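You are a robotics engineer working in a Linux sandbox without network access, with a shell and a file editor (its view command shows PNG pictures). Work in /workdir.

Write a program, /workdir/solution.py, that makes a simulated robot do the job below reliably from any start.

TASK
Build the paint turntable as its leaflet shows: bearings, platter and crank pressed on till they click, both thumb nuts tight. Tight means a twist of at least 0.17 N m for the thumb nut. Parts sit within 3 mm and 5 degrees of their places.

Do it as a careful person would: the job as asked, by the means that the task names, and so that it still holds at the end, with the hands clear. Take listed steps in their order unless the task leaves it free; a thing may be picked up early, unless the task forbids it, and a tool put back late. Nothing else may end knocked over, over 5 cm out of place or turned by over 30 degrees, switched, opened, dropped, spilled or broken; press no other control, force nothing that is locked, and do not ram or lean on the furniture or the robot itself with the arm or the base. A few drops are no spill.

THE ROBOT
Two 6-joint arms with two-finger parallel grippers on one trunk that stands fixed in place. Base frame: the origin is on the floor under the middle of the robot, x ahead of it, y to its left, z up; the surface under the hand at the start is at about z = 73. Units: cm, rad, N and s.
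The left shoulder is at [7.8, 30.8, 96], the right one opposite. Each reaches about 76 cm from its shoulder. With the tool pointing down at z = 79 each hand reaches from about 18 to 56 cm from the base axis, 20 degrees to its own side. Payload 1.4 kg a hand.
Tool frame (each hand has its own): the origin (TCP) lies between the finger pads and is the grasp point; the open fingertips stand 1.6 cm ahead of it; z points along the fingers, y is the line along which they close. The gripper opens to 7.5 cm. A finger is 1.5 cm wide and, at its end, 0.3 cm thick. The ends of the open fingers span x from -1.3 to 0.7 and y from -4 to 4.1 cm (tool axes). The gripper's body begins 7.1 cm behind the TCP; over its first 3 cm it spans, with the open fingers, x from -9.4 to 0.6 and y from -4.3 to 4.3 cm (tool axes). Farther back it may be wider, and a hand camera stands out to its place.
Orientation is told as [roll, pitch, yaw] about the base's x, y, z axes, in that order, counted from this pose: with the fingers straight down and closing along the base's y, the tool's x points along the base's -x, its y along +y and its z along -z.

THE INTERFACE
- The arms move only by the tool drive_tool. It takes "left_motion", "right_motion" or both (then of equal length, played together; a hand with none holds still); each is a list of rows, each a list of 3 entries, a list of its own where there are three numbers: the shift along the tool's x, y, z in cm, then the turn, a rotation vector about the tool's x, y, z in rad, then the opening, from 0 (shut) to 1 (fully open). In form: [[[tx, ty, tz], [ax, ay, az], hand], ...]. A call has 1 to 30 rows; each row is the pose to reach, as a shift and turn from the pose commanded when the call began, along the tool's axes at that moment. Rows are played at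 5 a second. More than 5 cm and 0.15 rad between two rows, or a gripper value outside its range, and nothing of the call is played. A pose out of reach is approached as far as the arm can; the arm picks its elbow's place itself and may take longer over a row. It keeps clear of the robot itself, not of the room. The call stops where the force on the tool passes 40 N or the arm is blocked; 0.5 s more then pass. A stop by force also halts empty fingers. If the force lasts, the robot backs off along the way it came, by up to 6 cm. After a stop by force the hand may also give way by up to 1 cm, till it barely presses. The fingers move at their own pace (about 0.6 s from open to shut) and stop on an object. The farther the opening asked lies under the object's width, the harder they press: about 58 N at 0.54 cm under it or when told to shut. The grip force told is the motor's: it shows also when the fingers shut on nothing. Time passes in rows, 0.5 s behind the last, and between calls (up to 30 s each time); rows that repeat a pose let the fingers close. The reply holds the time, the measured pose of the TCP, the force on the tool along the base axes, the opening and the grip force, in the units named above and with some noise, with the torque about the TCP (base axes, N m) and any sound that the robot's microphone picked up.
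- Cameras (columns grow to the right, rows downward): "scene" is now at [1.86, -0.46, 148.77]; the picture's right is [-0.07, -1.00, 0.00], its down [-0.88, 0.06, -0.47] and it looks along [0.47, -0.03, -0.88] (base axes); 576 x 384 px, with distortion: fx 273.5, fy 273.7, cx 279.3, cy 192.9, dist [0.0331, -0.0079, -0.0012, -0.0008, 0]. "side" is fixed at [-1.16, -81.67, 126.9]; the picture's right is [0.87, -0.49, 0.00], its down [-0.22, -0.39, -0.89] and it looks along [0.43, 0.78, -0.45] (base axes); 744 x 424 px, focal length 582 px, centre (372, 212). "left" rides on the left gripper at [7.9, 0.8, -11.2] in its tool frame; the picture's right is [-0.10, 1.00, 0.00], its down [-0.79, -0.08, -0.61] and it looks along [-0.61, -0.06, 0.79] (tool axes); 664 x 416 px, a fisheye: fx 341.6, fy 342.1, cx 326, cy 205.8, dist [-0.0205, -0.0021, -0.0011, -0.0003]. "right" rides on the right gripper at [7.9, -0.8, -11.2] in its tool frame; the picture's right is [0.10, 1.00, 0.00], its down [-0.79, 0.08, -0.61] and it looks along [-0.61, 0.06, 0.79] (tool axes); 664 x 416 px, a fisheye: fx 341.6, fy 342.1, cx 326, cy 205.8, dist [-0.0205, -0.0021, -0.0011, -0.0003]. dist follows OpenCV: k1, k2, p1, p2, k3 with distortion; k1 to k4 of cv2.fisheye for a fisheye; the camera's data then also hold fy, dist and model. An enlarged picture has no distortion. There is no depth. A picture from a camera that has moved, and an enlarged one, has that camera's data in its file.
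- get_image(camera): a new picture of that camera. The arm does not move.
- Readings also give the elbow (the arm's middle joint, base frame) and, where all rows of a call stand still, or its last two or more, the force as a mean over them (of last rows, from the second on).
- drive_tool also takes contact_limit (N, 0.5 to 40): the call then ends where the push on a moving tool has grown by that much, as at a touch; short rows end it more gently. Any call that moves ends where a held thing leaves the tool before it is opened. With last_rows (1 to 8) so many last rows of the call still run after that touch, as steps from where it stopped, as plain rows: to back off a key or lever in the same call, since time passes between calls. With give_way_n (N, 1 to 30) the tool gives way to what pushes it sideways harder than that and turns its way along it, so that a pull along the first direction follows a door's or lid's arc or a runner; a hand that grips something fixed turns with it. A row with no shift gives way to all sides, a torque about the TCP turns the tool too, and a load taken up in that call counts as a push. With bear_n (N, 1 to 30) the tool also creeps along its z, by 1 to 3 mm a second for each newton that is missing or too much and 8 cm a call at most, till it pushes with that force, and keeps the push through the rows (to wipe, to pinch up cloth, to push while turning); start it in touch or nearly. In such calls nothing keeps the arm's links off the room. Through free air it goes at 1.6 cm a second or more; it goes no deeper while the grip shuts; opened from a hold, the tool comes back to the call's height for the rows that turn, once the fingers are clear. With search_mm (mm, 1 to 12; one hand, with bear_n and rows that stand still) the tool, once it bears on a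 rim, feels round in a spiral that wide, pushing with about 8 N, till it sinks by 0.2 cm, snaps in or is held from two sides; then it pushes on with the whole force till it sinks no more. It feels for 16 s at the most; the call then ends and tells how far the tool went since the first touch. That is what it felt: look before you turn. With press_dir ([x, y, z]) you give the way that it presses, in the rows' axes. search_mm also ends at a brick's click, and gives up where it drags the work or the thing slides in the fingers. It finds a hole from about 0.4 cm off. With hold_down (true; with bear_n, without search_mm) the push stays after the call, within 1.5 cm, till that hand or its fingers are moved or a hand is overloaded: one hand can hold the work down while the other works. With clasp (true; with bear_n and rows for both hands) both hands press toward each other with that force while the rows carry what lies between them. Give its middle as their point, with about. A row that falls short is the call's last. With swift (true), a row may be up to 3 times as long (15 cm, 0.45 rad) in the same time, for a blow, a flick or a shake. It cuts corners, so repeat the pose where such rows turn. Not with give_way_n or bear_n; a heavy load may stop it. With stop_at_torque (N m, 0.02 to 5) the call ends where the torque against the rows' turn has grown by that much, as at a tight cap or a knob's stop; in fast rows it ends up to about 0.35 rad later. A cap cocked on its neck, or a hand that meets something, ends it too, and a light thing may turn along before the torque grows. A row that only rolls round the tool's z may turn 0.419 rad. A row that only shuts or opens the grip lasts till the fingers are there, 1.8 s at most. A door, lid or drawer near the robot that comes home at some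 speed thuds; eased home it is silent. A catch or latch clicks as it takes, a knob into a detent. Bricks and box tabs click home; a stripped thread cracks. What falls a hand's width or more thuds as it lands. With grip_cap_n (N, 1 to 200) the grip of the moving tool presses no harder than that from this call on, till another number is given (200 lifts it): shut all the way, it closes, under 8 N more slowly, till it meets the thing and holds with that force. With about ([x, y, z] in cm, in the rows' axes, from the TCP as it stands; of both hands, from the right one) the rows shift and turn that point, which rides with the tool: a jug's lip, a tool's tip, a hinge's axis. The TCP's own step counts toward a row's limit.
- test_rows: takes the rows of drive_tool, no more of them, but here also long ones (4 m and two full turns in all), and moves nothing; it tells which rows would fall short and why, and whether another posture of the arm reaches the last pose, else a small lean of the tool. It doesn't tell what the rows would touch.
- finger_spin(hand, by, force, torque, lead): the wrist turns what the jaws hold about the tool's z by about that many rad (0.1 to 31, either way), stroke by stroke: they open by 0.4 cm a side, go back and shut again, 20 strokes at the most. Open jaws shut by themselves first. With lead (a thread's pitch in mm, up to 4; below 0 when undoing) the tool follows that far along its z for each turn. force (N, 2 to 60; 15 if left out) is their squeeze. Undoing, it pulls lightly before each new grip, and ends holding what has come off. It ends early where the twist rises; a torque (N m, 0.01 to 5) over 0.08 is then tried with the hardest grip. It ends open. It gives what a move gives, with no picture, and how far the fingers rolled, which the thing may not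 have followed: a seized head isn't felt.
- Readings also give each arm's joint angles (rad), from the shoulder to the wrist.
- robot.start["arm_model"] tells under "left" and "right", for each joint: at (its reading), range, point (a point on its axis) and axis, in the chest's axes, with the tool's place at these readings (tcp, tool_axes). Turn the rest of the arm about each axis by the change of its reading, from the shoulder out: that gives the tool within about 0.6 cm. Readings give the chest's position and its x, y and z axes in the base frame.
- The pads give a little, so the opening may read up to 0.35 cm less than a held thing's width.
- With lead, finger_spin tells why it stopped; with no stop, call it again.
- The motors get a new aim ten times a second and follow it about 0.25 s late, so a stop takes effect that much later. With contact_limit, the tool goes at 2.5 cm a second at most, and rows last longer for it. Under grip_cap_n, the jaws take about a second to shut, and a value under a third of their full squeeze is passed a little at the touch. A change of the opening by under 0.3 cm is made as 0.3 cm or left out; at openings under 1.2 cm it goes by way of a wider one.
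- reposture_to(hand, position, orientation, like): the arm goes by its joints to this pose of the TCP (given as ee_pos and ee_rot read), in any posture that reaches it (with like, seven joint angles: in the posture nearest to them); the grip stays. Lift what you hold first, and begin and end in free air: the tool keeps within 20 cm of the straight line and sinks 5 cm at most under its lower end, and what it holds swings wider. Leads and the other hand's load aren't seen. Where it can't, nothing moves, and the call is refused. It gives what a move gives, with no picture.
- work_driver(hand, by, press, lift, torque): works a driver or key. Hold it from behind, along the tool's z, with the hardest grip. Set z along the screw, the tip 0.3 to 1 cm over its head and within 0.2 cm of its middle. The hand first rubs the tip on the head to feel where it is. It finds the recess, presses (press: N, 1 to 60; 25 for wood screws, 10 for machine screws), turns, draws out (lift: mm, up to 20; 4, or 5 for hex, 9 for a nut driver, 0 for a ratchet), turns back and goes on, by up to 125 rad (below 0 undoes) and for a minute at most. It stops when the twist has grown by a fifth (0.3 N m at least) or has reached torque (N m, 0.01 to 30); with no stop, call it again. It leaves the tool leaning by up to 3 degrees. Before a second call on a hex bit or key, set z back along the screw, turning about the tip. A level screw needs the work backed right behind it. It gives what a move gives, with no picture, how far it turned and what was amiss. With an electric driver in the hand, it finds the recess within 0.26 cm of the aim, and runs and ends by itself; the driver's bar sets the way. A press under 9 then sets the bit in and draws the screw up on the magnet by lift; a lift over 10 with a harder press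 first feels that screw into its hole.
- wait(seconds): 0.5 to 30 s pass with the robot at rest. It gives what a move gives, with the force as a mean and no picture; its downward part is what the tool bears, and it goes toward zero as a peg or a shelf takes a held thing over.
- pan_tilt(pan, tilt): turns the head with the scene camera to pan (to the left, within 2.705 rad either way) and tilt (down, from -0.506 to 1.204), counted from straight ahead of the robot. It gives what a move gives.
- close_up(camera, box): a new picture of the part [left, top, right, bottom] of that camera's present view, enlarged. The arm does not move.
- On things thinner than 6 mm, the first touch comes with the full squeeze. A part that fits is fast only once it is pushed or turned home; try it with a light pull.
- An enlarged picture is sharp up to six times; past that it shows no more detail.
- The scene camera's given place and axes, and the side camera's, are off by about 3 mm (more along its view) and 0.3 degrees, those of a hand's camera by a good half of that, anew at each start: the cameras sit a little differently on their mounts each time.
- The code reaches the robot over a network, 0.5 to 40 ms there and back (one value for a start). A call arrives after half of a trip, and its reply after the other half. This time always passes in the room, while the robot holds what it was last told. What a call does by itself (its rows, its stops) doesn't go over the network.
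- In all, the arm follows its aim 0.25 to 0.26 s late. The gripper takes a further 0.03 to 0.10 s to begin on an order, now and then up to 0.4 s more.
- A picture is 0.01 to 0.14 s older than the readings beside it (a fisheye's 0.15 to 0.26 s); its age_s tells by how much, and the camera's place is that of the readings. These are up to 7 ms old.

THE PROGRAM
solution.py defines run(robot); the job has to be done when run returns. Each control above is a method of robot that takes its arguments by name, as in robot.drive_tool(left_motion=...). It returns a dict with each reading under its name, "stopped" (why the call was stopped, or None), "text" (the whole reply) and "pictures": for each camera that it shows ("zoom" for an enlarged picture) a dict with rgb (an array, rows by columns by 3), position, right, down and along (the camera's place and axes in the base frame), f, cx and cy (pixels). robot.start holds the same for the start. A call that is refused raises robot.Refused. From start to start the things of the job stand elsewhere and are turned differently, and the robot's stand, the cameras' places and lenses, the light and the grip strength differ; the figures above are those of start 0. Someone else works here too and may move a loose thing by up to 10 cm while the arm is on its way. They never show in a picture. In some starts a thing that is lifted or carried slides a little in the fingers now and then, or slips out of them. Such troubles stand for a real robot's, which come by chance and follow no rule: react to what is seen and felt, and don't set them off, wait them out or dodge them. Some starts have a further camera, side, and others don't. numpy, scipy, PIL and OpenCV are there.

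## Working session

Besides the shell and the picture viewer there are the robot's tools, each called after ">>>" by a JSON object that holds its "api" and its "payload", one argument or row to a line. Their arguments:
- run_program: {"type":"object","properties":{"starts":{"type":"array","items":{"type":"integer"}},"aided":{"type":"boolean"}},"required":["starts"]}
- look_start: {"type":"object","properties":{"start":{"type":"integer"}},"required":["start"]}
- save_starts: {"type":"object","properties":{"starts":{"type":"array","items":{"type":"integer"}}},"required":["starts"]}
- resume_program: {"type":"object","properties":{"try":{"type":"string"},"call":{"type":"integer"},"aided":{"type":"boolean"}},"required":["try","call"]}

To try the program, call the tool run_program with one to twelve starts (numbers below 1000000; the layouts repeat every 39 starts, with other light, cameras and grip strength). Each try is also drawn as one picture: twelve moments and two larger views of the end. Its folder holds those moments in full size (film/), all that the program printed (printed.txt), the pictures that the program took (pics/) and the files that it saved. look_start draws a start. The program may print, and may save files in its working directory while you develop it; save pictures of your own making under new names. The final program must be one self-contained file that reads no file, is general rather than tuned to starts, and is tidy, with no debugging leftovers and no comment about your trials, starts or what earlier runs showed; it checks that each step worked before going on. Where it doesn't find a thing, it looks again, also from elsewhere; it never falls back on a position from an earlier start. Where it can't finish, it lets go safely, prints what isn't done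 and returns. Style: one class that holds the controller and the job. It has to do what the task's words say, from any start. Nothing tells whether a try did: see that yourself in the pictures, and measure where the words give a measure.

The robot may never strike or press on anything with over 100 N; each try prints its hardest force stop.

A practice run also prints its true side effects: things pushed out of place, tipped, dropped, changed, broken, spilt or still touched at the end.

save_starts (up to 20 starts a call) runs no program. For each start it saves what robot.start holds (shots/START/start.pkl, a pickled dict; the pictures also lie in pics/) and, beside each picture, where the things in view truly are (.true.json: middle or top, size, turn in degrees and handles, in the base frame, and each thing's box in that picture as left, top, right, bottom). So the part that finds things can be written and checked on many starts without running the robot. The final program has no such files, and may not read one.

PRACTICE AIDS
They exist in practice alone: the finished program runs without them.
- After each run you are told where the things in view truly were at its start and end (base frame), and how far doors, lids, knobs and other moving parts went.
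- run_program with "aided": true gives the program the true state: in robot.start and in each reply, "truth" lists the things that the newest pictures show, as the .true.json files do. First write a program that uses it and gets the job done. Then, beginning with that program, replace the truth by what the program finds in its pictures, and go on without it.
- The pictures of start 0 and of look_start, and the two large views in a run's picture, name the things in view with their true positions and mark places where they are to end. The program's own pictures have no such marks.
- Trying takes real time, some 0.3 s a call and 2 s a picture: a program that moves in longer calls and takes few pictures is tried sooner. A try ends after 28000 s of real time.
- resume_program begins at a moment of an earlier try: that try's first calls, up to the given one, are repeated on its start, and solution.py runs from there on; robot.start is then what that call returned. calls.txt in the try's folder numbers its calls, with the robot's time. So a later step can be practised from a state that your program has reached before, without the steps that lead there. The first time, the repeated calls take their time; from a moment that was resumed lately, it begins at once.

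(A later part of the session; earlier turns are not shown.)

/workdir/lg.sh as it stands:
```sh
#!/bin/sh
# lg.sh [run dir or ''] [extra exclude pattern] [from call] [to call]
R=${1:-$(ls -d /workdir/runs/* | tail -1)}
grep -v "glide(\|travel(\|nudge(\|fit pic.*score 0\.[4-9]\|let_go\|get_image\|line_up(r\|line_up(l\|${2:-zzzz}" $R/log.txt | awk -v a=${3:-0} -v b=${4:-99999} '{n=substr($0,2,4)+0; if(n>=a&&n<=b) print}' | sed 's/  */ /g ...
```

```bash
cd /workdir && ls && wc -l src/* solution.py
```

```text
__pycache__
_e.py
dev
lg.sh
mk.sh
mont.py
pics
runs
sheet.py
shots
solution.py
src
start0
sub.py
summ.py
summ2.py
   187 src/10_geometry.py
    60 src/20_shapes.py
    94 src/25_parts.py
   245 src/30_vision.py
   196 src/35_survey.py
   206 src/40_planning.py
   228 src/50_control.py
   159 src/55_looking.py
   283 src/60_handling.py
    90 src/65_placing.py
   159 src/70_fitting.py
    72 src/75_nuts.py
    79 src/80_job.py
     4 src/90_run.py
  2062 solution.py
  4124 total
```

```bash
cd /workdir && ./lg.sh runs/052_start93 zzz 868 1042 | cut -c1-220 | head -120; ls runs/052_start93 | head -100
```

```text
[871 1282.6] CHECKPOINT 871
[871 1282.6] carry_out(crank)
[871 1282.6] fetch(crank)
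[871 1282.6] set_aside([crank], crank)
[871 1282.6] pick(right crank c16.8 w3.0 o4.8 tilt8 at [52.17 -30.04 74.01] lean 91)
[879 1299.2] close_in(right, [50.49 -27.07 73.89], 0.50)
[881 1301.3] =close_in w 4.77 F [0.7, 0.8, -0.4] d(mm) [0.72 -0.41 0.94]
[885 1305.3] put_down(right, crank)
[885 1305.3] plan_put_down(right, crank) -> [42.54 -23.83 74.89] w 2.9 F [1.0, 0.5, -4.7]
[886 1319.7] > drive_tool stopped in row 10 (right hand): the held thing left the tool; the commanded pose is now the measured one stopped in row 10 (right hand): the hel
[886 1319.7] !! travel Setback the right arm stopped: stopped in row 10 (right hand): the held thing left the tool; the commanded pose is now the measured one w0 [(2.9, 6
[886 1319.7] PRINT Setback: the right arm stopped: stopped in row 10 (right hand): the held thing left the tool; the commanded pose is now the measured one.
[886 1319.7] free_hands()
[890 1324.9] > reposture_to None 
[890 1324.9] anchor(right) tcp [45.5 -26.29 83.59] w 0.0 F [-0.4, -0.2, -0.9]
[890 1324.9] survey([-0.12,1.12])
[892 1330.3] > pan_tilt None 
[898 1330.3] collect(ns, arr)
[898 1330.3] =collect missing 
[898 1330.3] =survey missing base [35.65 -5.46 74.6 ] -84.2
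[898 1330.3] carry_out(crank)
[898 1330.3] fetch(crank)
[898 1330.3] set_aside([crank], crank)
[898 1330.3] pick(right crank c71.3 w4.5 o6.3 tilt26 at [43.55 -29.01 73.01] lean 1)
[907 1350.3] close_in(right, [42.47 -29.55 74.19], 0.50)
[907 1350.3] !! close_in Setback something is in the fingers' way w0 [(6.3, 6.45), (6.3, 6.45), (6.3, 6.45), (6.32, 6.45)]
[907 1350.3] PRINT Setback: something is in the fingers' way.
[907 1350.3] free_hands()
[911 1356.0] > reposture_to None 
[911 1356.0] anchor(right) tcp [42.35 -28.92 82.65] w 7.33 F [0.3, 0.3, -0.9]
[911 1356.0] survey([0.10,1.00])
[914 1364.7] > pan_tilt None 
[920 1364.7] collect(ns, arr)
[920 1364.7] =collect missing 
[920 1364.7] =survey missing base [35.65 -5.46 74.6 ] -84.2
[920 1364.7] carry_out(crank)
[920 1364.7] fetch(crank)
[920 1364.7] set_aside([crank], crank)
[920 1364.7] pick(right crank c74.5 w4.5 o6.3 tilt46 at [43.52 -28.91 73.01] lean 1)
[928 1382.2] close_in(right, [42.41 -29.8 74.03], 0.50)
[928 1382.2] !! close_in Setback something is in the fingers' way w0 [(6.22, 6.45), (6.22, 6.45), (6.22, 6.45), (6.24, 6.45)]
[928 1382.2] PRINT Setback: something is in the fingers' way.
[928 1382.2] free_hands()
[932 1387.8] > reposture_to None 
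[932 1387.8] anchor(right) tcp [42.98 -28.21 81.53] w 7.22 F [0.1, -0.5, 0.1]
[932 1387.8] survey([-0.30,1.00])
[934 1393.8] > pan_tilt None 
[940 1393.8] collect(ns, arr)
[940 1393.8] =collect missing 
[940 1393.8] =survey missing base [35.65 -5.46 74.6 ] -84.2
[940 1393.8] carry_out(crank)
[940 1393.8] fetch(crank)
[940 1393.8] set_aside([crank], crank)
[940 1393.8] pick(right crank c86.5 w4.5 o6.3 tilt25 at [43.71 -28.93 73.01] lean 1)
[950 1414.8] close_in(right, [42.65 -29.56 74.17], 0.50)
[950 1414.8] !! close_in Setback something is in the fingers' way w0 [(6.24, 6.45), (6.24, 6.45), (6.24, 6.45), (6.24, 6.45)]
[950 1414.8] PRINT Setback: something is in the fingers' way.
[950 1414.8] free_hands()
[954 1420.6] > reposture_to None 
[954 1420.6] anchor(right) tcp [42.25 -28.78 82.29] w 7.25 F [-0.2, 0.5, -0.2]
[954 1420.6] survey([-0.12,0.96])
[957 1429.2] > pan_tilt None 
[963 1429.2] collect(ns, arr)
[963 1429.2] =collect missing 
[963 1429.2] =survey missing base [35.65 -5.46 74.6 ] -84.2
[963 1429.2] carry_out(crank)
[963 1429.2] fetch(crank)
[963 1429.2] set_aside([crank], crank)
[963 1429.2] pick(right crank c88.8 w4.5 o6.3 tilt46 at [43.7 -28.87 73.01] lean 1)
[972 1448.9] close_in(right, [42.53 -29.55 74.06], 0.50)
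[972 1448.9] !! close_in Setback something is in the fingers' way w0 [(6.24, 6.45), (6.24, 6.45), (6.24, 6.45), (6.26, 6.45)]
[972 1448.9] PRINT Setback: something is in the fingers' way.
[972 1448.9] free_hands()
[976 1454.5] > reposture_to None 
[976 1454.5] anchor(right) tcp [42.72 -28.47 81.74] w 7.25 F [0.4, 0.1, -0.4]
[976 1454.5] survey([-0.12,1.04])
[978 1460.1] > pan_tilt None 
[984 1460.1] collect(ns, arr)
[984 1460.1] =collect missing 
[984 1460.1] =survey missing base [35.65 -5.46 74.6 ] -84.2
[984 1460.1] carry_out(crank)
[984 1460.1] fetch(crank)
[984 1460.1] set_aside([crank], crank)
[984 1460.1] !! set_aside Setback the crank is out of reach w0 [(7.25, 6.45), (7.25, 6.45), (7.25, 6.45), (7.25, 6.45)]
[984 1460.1] PRINT Setback: the crank is out of reach.
[984 1460.1] free_hands()
[984 1460.1] survey([-0.12,1.12])
[985 1467.1] > pan_tilt None 
[991 1467.1] collect(ns, arr)
[991 1467.1] =collect missing 
[991 1467.1] =survey missing base [35.65 -5.46 74.6 ] -84.2
[991 1467.1] carry_out(crank)
[991 1467.1] fetch(crank)
[991 1467.1] set_aside([crank], crank)
[991 1467.1] !! set_aside Setback the crank is out of reach w0 [(7.25, 6.45), (7.25, 6.45), (7.25, 6.45), (7.25, 6.45)]
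[991 1467.1] PRINT Setback: the crank is out of reach.
[991 1467.1] free_hands()
[991 1467.1] survey([0.10,1.00])
[992 1474.3] > pan_tilt None 
[998 1474.3] collect(ns, arr)
[998 1474.3] =collect missing 
[998 1474.3] =survey missing base [35.65 -5.46 74.6 ] -84.2
[998 1474.3] carry_out(crank)
[998 1474.3] fetch(crank)
[998 1474.3] set_aside([crank], crank)
[998 1474.3] !! set_aside Setback the crank is out of reach w0 [(7.25, 6.45), (7.25, 6.45), (7.25, 6.45), (7.25, 6.45)]
[998 1474.3] PRINT Setback: the crank is out of reach.
[998 1474.3] free_hands()
[998 1474.3] survey([-0.30,1.00])
[999 1481.8] > pan_tilt None 
[1005 1481.8] collect(ns, arr)
[1005 1481.8] =collect missing crank
[1005 1481.8] =survey missing crank base [35.65 -5.46 74.6 ] -84.2
[1005 1481.8] carry_out(crank)
[1005 1481.8] fetch(crank)
[1005 1481.8] search(crank)
[1008 1493.2] collect(ns, arr, False)
[1008 1493.2] =collect missing crank
[1008 1493.2] collect(ns, arr, True)
[1008 1493.2] =collect missing crank
calls.txt
ck0100.pkl
ck0146.pkl
ck0199.pkl
ck0251.pkl
ck0289.pkl
ck0329.pkl
ck0385.pkl
ck0417.pkl
ck0462.pkl
ck0658.pkl
ck0823.pkl
ck0871.pkl
film
film.png
log.txt
pics
printed.txt
solution.py
v012.jpg
v012.pkl
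v014.jpg
v014.pkl
v017.jpg
v017.pkl
v021.jpg
v021.pkl
v025.jpg
v025.pkl
v029.jpg
v029.pkl
v031.jpg
v031.pkl
v034.jpg
v034.pkl
v038.jpg
v038.pkl
v041.jpg
v041.pkl
v045.jpg
v045.pkl
v048.jpg
v048.pkl
v058.jpg
v058.pkl
v061.jpg
v061.pkl
v066.jpg
v066.pkl
v074.jpg
v074.pkl
v083.jpg
v083.pkl
v089.jpg
v089.pkl
v093.jpg
v093.pkl
v1008.jpg
v1011.jpg
v1011.pkl
v1025.jpg
v1028.jpg
v1028.pkl
v1031.jpg
v1035.jpg
v1038.jpg
v105.jpg
v105.pkl
v109.jpg
v109.pkl
v114.jpg
v114.pkl
v117.jpg
v117.pkl
v122.jpg
v122.pkl
v128.jpg
v128.pkl
v134.jpg
v134.pkl
v138.jpg
v138.pkl
v149.jpg
v149.pkl
v153.jpg
v153.pkl
v162.jpg
v162.pkl
v166.jpg
v166.pkl
v173.jpg
v173.pkl
v179.jpg
v179.pkl
v185.jpg
v185.pkl
v189.jpg
v189.pkl
v202.jpg
v202.pkl
```

```bash
cd /workdir && ls runs/052_start93/v9*.jpg && python mont.py pics/m.png 3 0.6 $(ls runs/052_start93/v9*.jpg | head -9) && cat src/25_parts.py src/40_planning.py
```

```text
runs/052_start93/v902.jpg
runs/052_start93/v906.jpg
runs/052_start93/v924.jpg
runs/052_start93/v927.jpg
runs/052_start93/v946.jpg
runs/052_start93/v949.jpg
runs/052_start93/v967.jpg
runs/052_start93/v970.jpg


# ---------------------------------------------------------------- the kit; each part's origin is the middle of its foot

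def gear_pieces(teeth, hexagon):
    pitch = teeth / 10
    tooth = np.array([[pitch + x, side * y, z] for side in (1, -1) for x, y, zs in (
        (-0.28, 0.12, (1.135, 2.02)), (-0.02, 0.133, (1.135, 2.02)), (0.18, 0.043, (1.135, 2.02)),
        (0.095, 0.015, (0.985, 2.17)), (-0.28, 0.025, (0.985, 2.17))) for z in zs])
    pieces = [turned((0.39, 0), (0.49, 0.1), (0.49, 1)), turned((pitch - 0.24, 0.985), (pitch - 0.24, 2.17))]
    if hexagon:
        pieces += [turned((0.59, 2.17), (0.59, 3.35)), turned((0.58, 3.35), (0.58, 4.41), (0.36, 4.68), corners=6)]
    else:
        pieces += [turned((0.59, 2.17), (0.59, 3.15), (0.42, 3.37))]
    return pieces + [apply(spin(2 * np.pi * k / teeth), tooth) for k in range(teeth)]


def kind(name, pieces, patches, spot, colour, least, period=0.0, bulk=None, fill=0.7):
    """A sort of part.

    spot is the length, width and height of the area that shows it up, colour its ranges of yellow, red and dark
    against the table, least the lowest score of a fit that counts as a find, period the turn after which it
    looks the same (0 if it is round), and fill the least share of its outline that has its colour.
    """
    corners = np.vstack(pieces)
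    return SimpleNamespace(name=name, pieces=pieces, patches=patches, spot=spot, colour=np.array(colour), least=least,
                           period=period, bulk=bulk or pieces, fill=fill, corners=corners, height=corners[:, 2].max(),
                           middle=(corners.min(0) + corners.max(0)) / 2)


def gear_kind(name, teeth, hexagon, tone, colour):
    pieces = gear_pieces(teeth, hexagon)
    bulk = [turned((teeth / 10 + 0.2, 1), (teeth / 10 + 0.2, 2.17)), turned((0.6, 0), (0.6, 4.68 if hexagon else 3.37))]
    return kind(name, pieces, [patch(pieces, tone)], (teeth / 5, teeth / 5, 1.6), colour, 0.36, 2 * np.pi / teeth, bulk)


POCKETS, STUDS = (-4.265, 0.39, 3.83), (-9.48, 9.48)
PLATE = [block((-11.25, 11.25), (-3, 3), (-1.6, 0))]
POSTS = [turned((0.285, 0), (0.285, 3.82), (0.185, 3.92), x=x, corners=16) for x in STUDS]
BASE = kind('base', PLATE + POSTS,
            [patch([PLATE[0][1::2]], PALE, POSTS), patch([ring(1.42, 0, x) for x in POCKETS], ANY, POSTS),
             patch(POSTS, ANY)],
            (22.5, 6, 1.6), [(-0.5, -0.15), (-0.2, 0), (-0.6, 0.15)], 0.25, 2 * np.pi)
RACE = [turned((1.23, 0), (1.3, 0.07), (1.3, 0.73), (1.23, 0.8))]
BEARING = kind('bearing', RACE,
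               [patch([ring(1.112, 0.8)], RED, facing=1), patch([ring(0.727, 0.8)], -RED, facing=1), patch(RACE, ANY)],
               (2.3, 2.3, 0.8), [(-0.3, 0.6), (0.2, 2), (-0.3, 1)], 0.3)
GEARS = [gear_kind('blue gear', 26, True, BLUE, [(-3, -0.6), (-2, -0.2), (-0.2, 2)]),
         gear_kind('yellow gear', 20, False, YELLOW, [(0.35, 3), (-0.15, 0.2), (-0.5, 1.2)]),
         gear_kind('green gear', 14, True, GREEN, [(-0.45, 1.2), (-3, -0.4), (0, 2)])]
TUBE = [turned((0.76, 0), (0.8, 0.04), (0.8, 1.96), (0.76, 2))]
SLEEVE = kind('sleeve', TUBE, [patch(TUBE, DARK), patch([ring(0.45, 2)], DARK, facing=1)], (1.8, 1.8, 1.2),
              [(-0.7, 0.9), (-0.3, 0.16), (0.45, 3)], 0.5)
PANE = [block((-10.65, 10.65), (-1.59, 1.59), (0, 0.8))]
BORES = [[ring(0.645, z, x) for x in POCKETS] + [ring(0.34, z, x) for x in STUDS] for z in (0.19, 0.66)]
COVER = kind('cover', PANE,
             [patch(PANE, BLUE), patch(BORES[0], -BLUE, within=BORES[1]), patch(BORES[1], -BLUE, within=BORES[0])],
             (21.3, 3.4, 1.8), [(-0.6, -0.13), (-0.4, -0.1), (-0.4, 0.4)], 0.28, 2 * np.pi)
KNOB = [turned((1.12, 0.34), (1.2, 0.42), (1.2, 1.32), (1.12, 1.4)), turned((0.74, 0), (0.74, 0.34))]
NUT = kind('thumb nut', KNOB,
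           [patch(KNOB, YELLOW), patch([ring(0.41, 1.4)], ANY, facing=1), patch([ring(1.16, 1.37)], ANY, facing=1),
            patch([ring(0.41, 0)], ANY, facing=-1), patch([ring(0.72, 0)], ANY, facing=-1)],
           (2.5, 2.5, 0.9), [(0.2, 3), (-0.1, 0.32), (-0.5, 1.2)], 0.46, fill=0.35)
DISC = [turned((2.73, 1.2), (2.8, 1.27), (2.8, 2.04), (2.74, 2.1)), turned((1.21, 0), (1.24, 0.03), (1.24, 1.2))]
PLATTER = kind('platter', DISC, [patch(DISC, ANY), patch([ring(2.74, 2.1)], PALE - DARK, facing=1),
                                 patch([ring(2.445, 2.1)], DARK, facing=1), patch([ring(2.35, 2.1)], -DARK, facing=1)],
               (5.6, 5.6, 1.8), [(-0.5, -0.14), (-0.3, 0), (-0.6, 0.15)], 0.24)
LEVER = [turned((0.94, 0), (1, 0.06), (1, 1.54), (0.94, 1.6)),
         np.vstack([block((0.5, 3.46), (-0.58, 0.58), (0, 0.8)), block((0.5, 3.46), (-0.64, 0.64), (0.06, 0.74))])]
HANDLE = [turned((0.63, 0.8), (0.63, 2.82), (0.45, 3), x=2.8)]
CRANK = kind('crank', LEVER + HANDLE, [patch(LEVER, RED, HANDLE), patch(HANDLE, DARK, LEVER)],
             (4, 4, 1), [(-0.2, 1.3), (0.5, 3), (0, 2)], 0.52, 2 * np.pi)
# The crank can be gripped along these of its axes, at these middles and with these widths.
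CRANK_SPANS = [(0, (1.23, 0, 0.8), 4.46), (1, (0, 0, 0.8), 2), (2, (0, 0, 0.8), 1.6),
               (2, (2.8, 0, 1.5), 3), (0, (2.8, 0, 2.3), 1.26)]
CLICKING, KEYED = (BEARING, PLATTER, CRANK), (PLATTER, CRANK)
KIT = [BASE, COVER, *GEARS, PLATTER, CRANK, BEARING, BEARING, BEARING, SLEEVE, SLEEVE, NUT, NUT]

# How each part is gripped: the lowest height for the fingertips, the width between the pads, the places along the
# part's x, the headings of the hand (all for a round grip), and the lean from which the part still settles on its foot.
for kinds, floor, width, places, headings, settles in (
        ([BEARING], 0.22, 2.6, [0], None, 45), (GEARS, 2.5, 1.18, [0], None, 45), ([SLEEVE], 0.7, 1.6, [0], None, 22),
        ([COVER], 0.05, 3.2, [0, -2, 2, -4, 4], [0, np.pi], 30), ([NUT], 0.45, 2.4, [0], None, 28),
        ([PLATTER], 1.1, 5.6, [0], None, 25), ([CRANK], 0.35, 4.46, [1.23], [np.pi / 2, -np.pi / 2], 27)):
    for each in kinds:
        each.hold = SimpleNamespace(floor=floor, width=width, places=places, headings=headings, settles=settles * DEG)

# The leaflet: each part with its place along the base, and the heights of its foot when seated and at first touch.
LEAFLET = ([(BEARING, x, -0.5, -0.07) for x in POCKETS] + [(gear, x, -0.5, 0.22) for gear, x in zip(GEARS, POCKETS)]
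           + [(SLEEVE, x, 0, 3.8) for x in STUDS] + [(COVER, 0, 2, 3.95)] + [(NUT, x, 2.8, 3.9) for x in STUDS]
           + [(PLATTER, POCKETS[0], 2.95, 4.1), (CRANK, POCKETS[2], 2.95, 4.1)])
HEXAGON_END = [turned((0.55, 3.3), (0.55, 4.41), (0.33, 4.68), corners=16)]
SHAFT_ENDS = [patch(HEXAGON_END, BLUE), patch([ring(0.59, 3.2)], YELLOW), patch(HEXAGON_END, GREEN)]
COVER_REST = [block((-8, 8), (-2.8, 2.8), (-1.2, 0.3))]


# ---------------------------------------------------------------- room for the hand

MARGINS = np.array([0, 0.25, 0.5, 0.75, 1.0, 1.5, 2.0, 3.0])
HOVER = 5.5
TILTS = np.array([-25, -16, -8, 0, 8, 16, 24, 32, 40, 46]) * DEG
TIPS = np.array([[x, y, 1.6] for x in (-0.55, 0.62) for y in (-0.5, 0.5)])


def solids_of(parts):
    return [(part.place, part.kind.bulk) for part in parts]


def raised(heights, things):
    """A height map with the (pose, pieces) of things added."""
    heights = heights.copy()
    for place, pieces in things:
        for piece in pieces:
            corners = apply(place, piece)
            cells = cv2.convexHull(np.round((corners[:, 1::-1] - GRID_ORIGIN[::-1]) / CELL * 16).astype(np.int32))
            mask = cv2.fillConvexPoly(np.zeros(GRID_SHAPE, np.uint8), cells, 1, cv2.LINE_8, 4) > 0
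            heights[mask] = np.maximum(heights[mask], corners[:, 2].max() - TABLE)
    return heights


def widened(heights):
    """A height map grown by each of the margins; the bare table does not count."""
    heights = np.where(heights > 0, heights, -9).astype(np.float32)
    return np.dstack([cv2.dilate(heights, disc(margin / CELL)) for margin in MARGINS])


def gaps(obstacles, tools, points):
    """For each tool pose, the distance of each of the hand's points from the obstacles, and its height."""
    points = carried(tools, points)
    heights = points[..., 2] - TABLE
    rows, columns = cell_of(points)
    near = heights < obstacles[rows, columns, -1] + MARGINS[-1]
    above = np.maximum(heights[near][:, None] - obstacles[rows[near], columns[near]], 0)
    distances = np.full(heights.shape, MARGINS[-1])
    distances[near] = np.minimum(np.hypot(above, MARGINS).min(1), MARGINS[-1])
    return distances, heights


def out_of_sight(obstacles, point, eyes):
    """For each of the eyes, whether something on the table hides a point from it."""
    rays = point + np.linspace(0.12, 0.8, 24)[:, None, None] * (eyes - point)
    return (obstacles[(*cell_of(rays), 0)] > rays[..., 2] - TABLE).any(0)


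def in_front(thing, point, eye):
    """Whether a thing lies on the eye's side of a point."""
    corners = thing.kind.corners
    nearest = np.clip(apply(inv(thing.place), point), corners.min(0), corners.max(0))
    return (apply(thing.place, 0.95 * nearest + 0.05 * thing.kind.middle) - point) @ (eye - point) > 0


def platform_gaps(arm, angles, points):
    """For each set of readings, how much more room the hand has from the robot's platform than the robot demands."""
    beyond = (carried(forward(arm, angles)[0], points) - arm.origin)[..., ::2] - PLATFORM_EDGE
    distances = norm(np.maximum(beyond, 0), axis=2) + np.minimum(beyond.max(2), 0)
    return (distances - np.where(points[:, 0] > 2, 1.1, 1.7)).min(1) - arm.berth


def off_table(tools, width, part=None):
    """Tool poses raised as far as needed to keep the fingertips off the table, whose height a part on it tells best."""
    table = min(apply(part.place, part.kind.corners)[:, 2].min(), TABLE + 0.3) if part else TABLE
    tools = np.array(tools).reshape(-1, 4, 4)
    lowest = (tools[:, 2, :3] @ (TIPS * [1, width, 1]).T).min(1) + tools[:, 2, 3]
    tools[:, 2, 3] += np.maximum(table + 0.22 - lowest, 0)
    return tools


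def rate(arm, tools, opening, obstacles):
    """The cost of each tool pose (infinite if the arm can't take it and rise from it) and its joint angles."""
    costs, angles = np.full(len(tools), np.inf), np.zeros((len(tools), 6))
    wrists = tools[:, :3, 3] - 24 * tools[:, :3, 2] - 4.4 * tools[:, :3, 0]
    chosen = np.flatnonzero((tools[:, 2, 2] < -0.3) & (norm(wrists[:, :2] - arm.points[0, :2], axis=1) < 58))
    if len(chosen):
        angles[chosen], room = solve_joints(arm, tools[chosen], offset=arm.offset)
        chosen, room = chosen[room > 0.05], room[room > 0.05]
    if len(chosen):
        above, room_above = solve_joints(arm, pose(HOVER * UP) @ tools[chosen], angles[chosen], arm.offset)
        points = hand_points(opening)
        spare = np.minimum(*(platform_gaps(arm, each, points[points[:, 2] < -2]) for each in (angles[chosen], above)))
        room = np.minimum(room, room_above + 0.03)
        distances, heights = gaps(obstacles, tools[chosen], points)
        distances = np.where(points[:, 2] < 0.6, np.minimum(distances, np.maximum(heights, 0)), distances)
        nearest = distances.min(1)
        costs[chosen] = (0.5 * np.exp(-distances / 0.22).sum(1) + 6 * np.exp(-nearest / 0.3) + 40 * (nearest < 0.1)
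                         + 4 * np.exp(-room / 0.08) + 4 * np.exp((0.5 - above[:, 2]) / 0.2) + 5 * np.exp(-spare / 0.6)
                         + np.where((room > 0.05) & (spare > -0.2), 0, np.inf))
    return costs, angles


def cramped(costs, reach):
    """For the costs of a full circle of headings, the worst within so many places to either side."""
    return np.minimum(np.max([np.roll(costs, k, -1) for k in range(-reach, reach + 1)], 0), 60)


def grip_pose(kind, place, heading, tilt):
    """The tool's pose in a part's frame, with the pads on the part and the fingertips no lower than it allows."""
    drop = max((TIPS - PAD) @ [np.sin(tilt), 0, np.cos(tilt)])
    return tool_pose((place, 0, kind.hold.floor + drop), heading, tilt) @ pose(-PAD)


def upright_tilt(grips):
    """The tool's tilt at which a part that has this pose in the tool's frame stands most upright."""
    return np.arctan2(-grips[..., 0, 2], -grips[..., 2, 2])


def least_lean(grips):
    """The least lean with which a part in this grip can be set down on the table."""
    tilts = np.clip(upright_tilt(grips), -24 * DEG, 42 * DEG)
    return np.arccos(np.clip(-grips[..., 0, 2] * np.sin(tilts) - grips[..., 2, 2] * np.cos(tilts), -1, 1))


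def overturned(part):
    return lean(part.place) > part.kind.hold.settles + 5 * DEG


def upside_down(part):
    return lean(part.place) > 150 * DEG


def restless(part):
    """Whether a part may wander over the table, as the small gear does when it leans on its stub and teeth."""
    return part.kind is GEARS[2] and 0.2 < lean(part.place) < 1


def opening_for(width):
    return min(width + 1.8, 7.5)


def standing_grips(part):
    """Groups of (tool poses, width, opening, cost) for the grips in which a part is put on its seat.

    If there is room, the fingers open wider than a gear's teeth, so that they cannot tip it over.
    """
    kind, width = part.kind, part.kind.hold.width
    holds = np.array([grip_pose(kind, place, heading, tilt) for place in kind.hold.places
                      for heading in kind.hold.headings or np.arange(24) * 15 * DEG for tilt in TILTS])
    tools = (part.place if kind.hold.headings else swung(part.place)) @ holds
    openings = [(opening_for(2 * kind.corners[:, 0].max() - 0.5), 0), (opening_for(width), 5)] if kind in GEARS \
        else [(opening_for(width), 0)]
    return [] if overturned(part) else [(tools, width, opening, cost) for opening, cost in openings]


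def lying_grips(part):
    """Groups of (tool poses, width, opening, cost) for grips across a part that does not stand."""
    kind, axes, rolls = part.kind, part.place[:3, :3].T, [0]
    if lean(part.place) < 12 * DEG:
        return []
    if kind is CRANK:
        spans = [([axes[axis]], middle, width) for axis, middle, width in CRANK_SPANS if abs(axes[axis, 2]) < 0.3]
    elif kind is COVER:
        spans = [([line], (0, 0, 0.4), width) for line, width in zip(axes[1:], (3.2, 0.8)) if abs(line[2]) < 0.3]
    else:
        radii = norm(kind.corners[:, :2], axis=1)
        lines = ring(1, 0, corners=24)[:12] if abs(axes[2, 2]) > 0.98 else [np.cross(UP, axes[2])]
        spans = [(lines, (0, 0, kind.corners[radii > radii.max() - 0.02, 2].mean()), 2 * radii.max())]
        rolls = [0] if len(lines) > 1 else [0, -0.2, 0.2, -0.4, 0.4]
    return [(np.array([pose(apply(part.place, middle), roll * axes[2])
                       @ tool_pose((0, 0, 0), np.arctan2(line[1], line[0]) + side, tilt) @ pose(0.2 * UP - PAD)
                       for line in lines for side in (-np.pi / 2, np.pi / 2) for tilt in np.arange(-28, 57, 4) * DEG]),
             width, opening_for(width), 8 * abs(roll) + 8 * (kind is CRANK and width < 1.5))
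            for lines, middle, width in spans for roll in rolls]


def runs_into(part, tools, opening):
    """For each tool pose, whether the open fingers would run into the part that they are to take."""
    points = hand_points(opening)
    points = points[points[:, 2] > -2.5]
    points = np.hstack([carried(inv(part.place) @ lifted(tools, height), points) for height in (0, 0.7)])
    faces = [ConvexHull(piece).equations for piece in part.kind.bulk]
    return np.any([((points @ each[:, :3].T + each[:, 3]).max(2) < 0.15).any(1) for each in faces], 0)


def moved_with(kind, tool, old, new):
    """A tool pose that follows a part from its old pose to its new one, but not a round part's turn about its axis."""
    if kind.hold.headings:
        return new @ inv(old) @ tool
    return pose(new[:3, 3], np.cross(old[:3, 2], new[:3, 2])) @ pose(-old[:3, 3]) @ tool


def squared(kind, grip, pivot):
    """A part's pose in the tool's frame once the pads have centred its pivot and turned it flat against them."""
    if kind.hold.headings:
        across = grip[:3, np.abs(grip[1, :3]).argmax()]
        across = across * np.sign(across[1])
    else:
        across, pivot = np.array([0, 1, 0]) - grip[1, 2] * grip[:3, 2], pivot * UP
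    pivot = apply(grip, pivot)
    return pose(pivot * [1, 0, 1], np.cross(across / norm(across), [0, 1, 0])) @ pose(-pivot) @ grip


def sits(step, local):
    """Whether a part with this pose on the base is at its place, or started there if it has yet to be driven home."""
    allowance = step.entry - step.seat[2, 3] - 0.1 if step.kind in (NUT, *CLICKING) else 0.25
    return local is not None and abs(local[2, 3] - step.seat[2, 3]) < allowance and lean(local) < 0.1


def tight(twists):
    """Whether these readings of a nut's twist, good to about 0.06 N m each, bear out the 0.17 N m that is asked."""
    second, highest = sorted([0, 0, *twists])[-2:]
    return highest > 0.27 or second > 0.2
```

View /workdir/pics/m.png

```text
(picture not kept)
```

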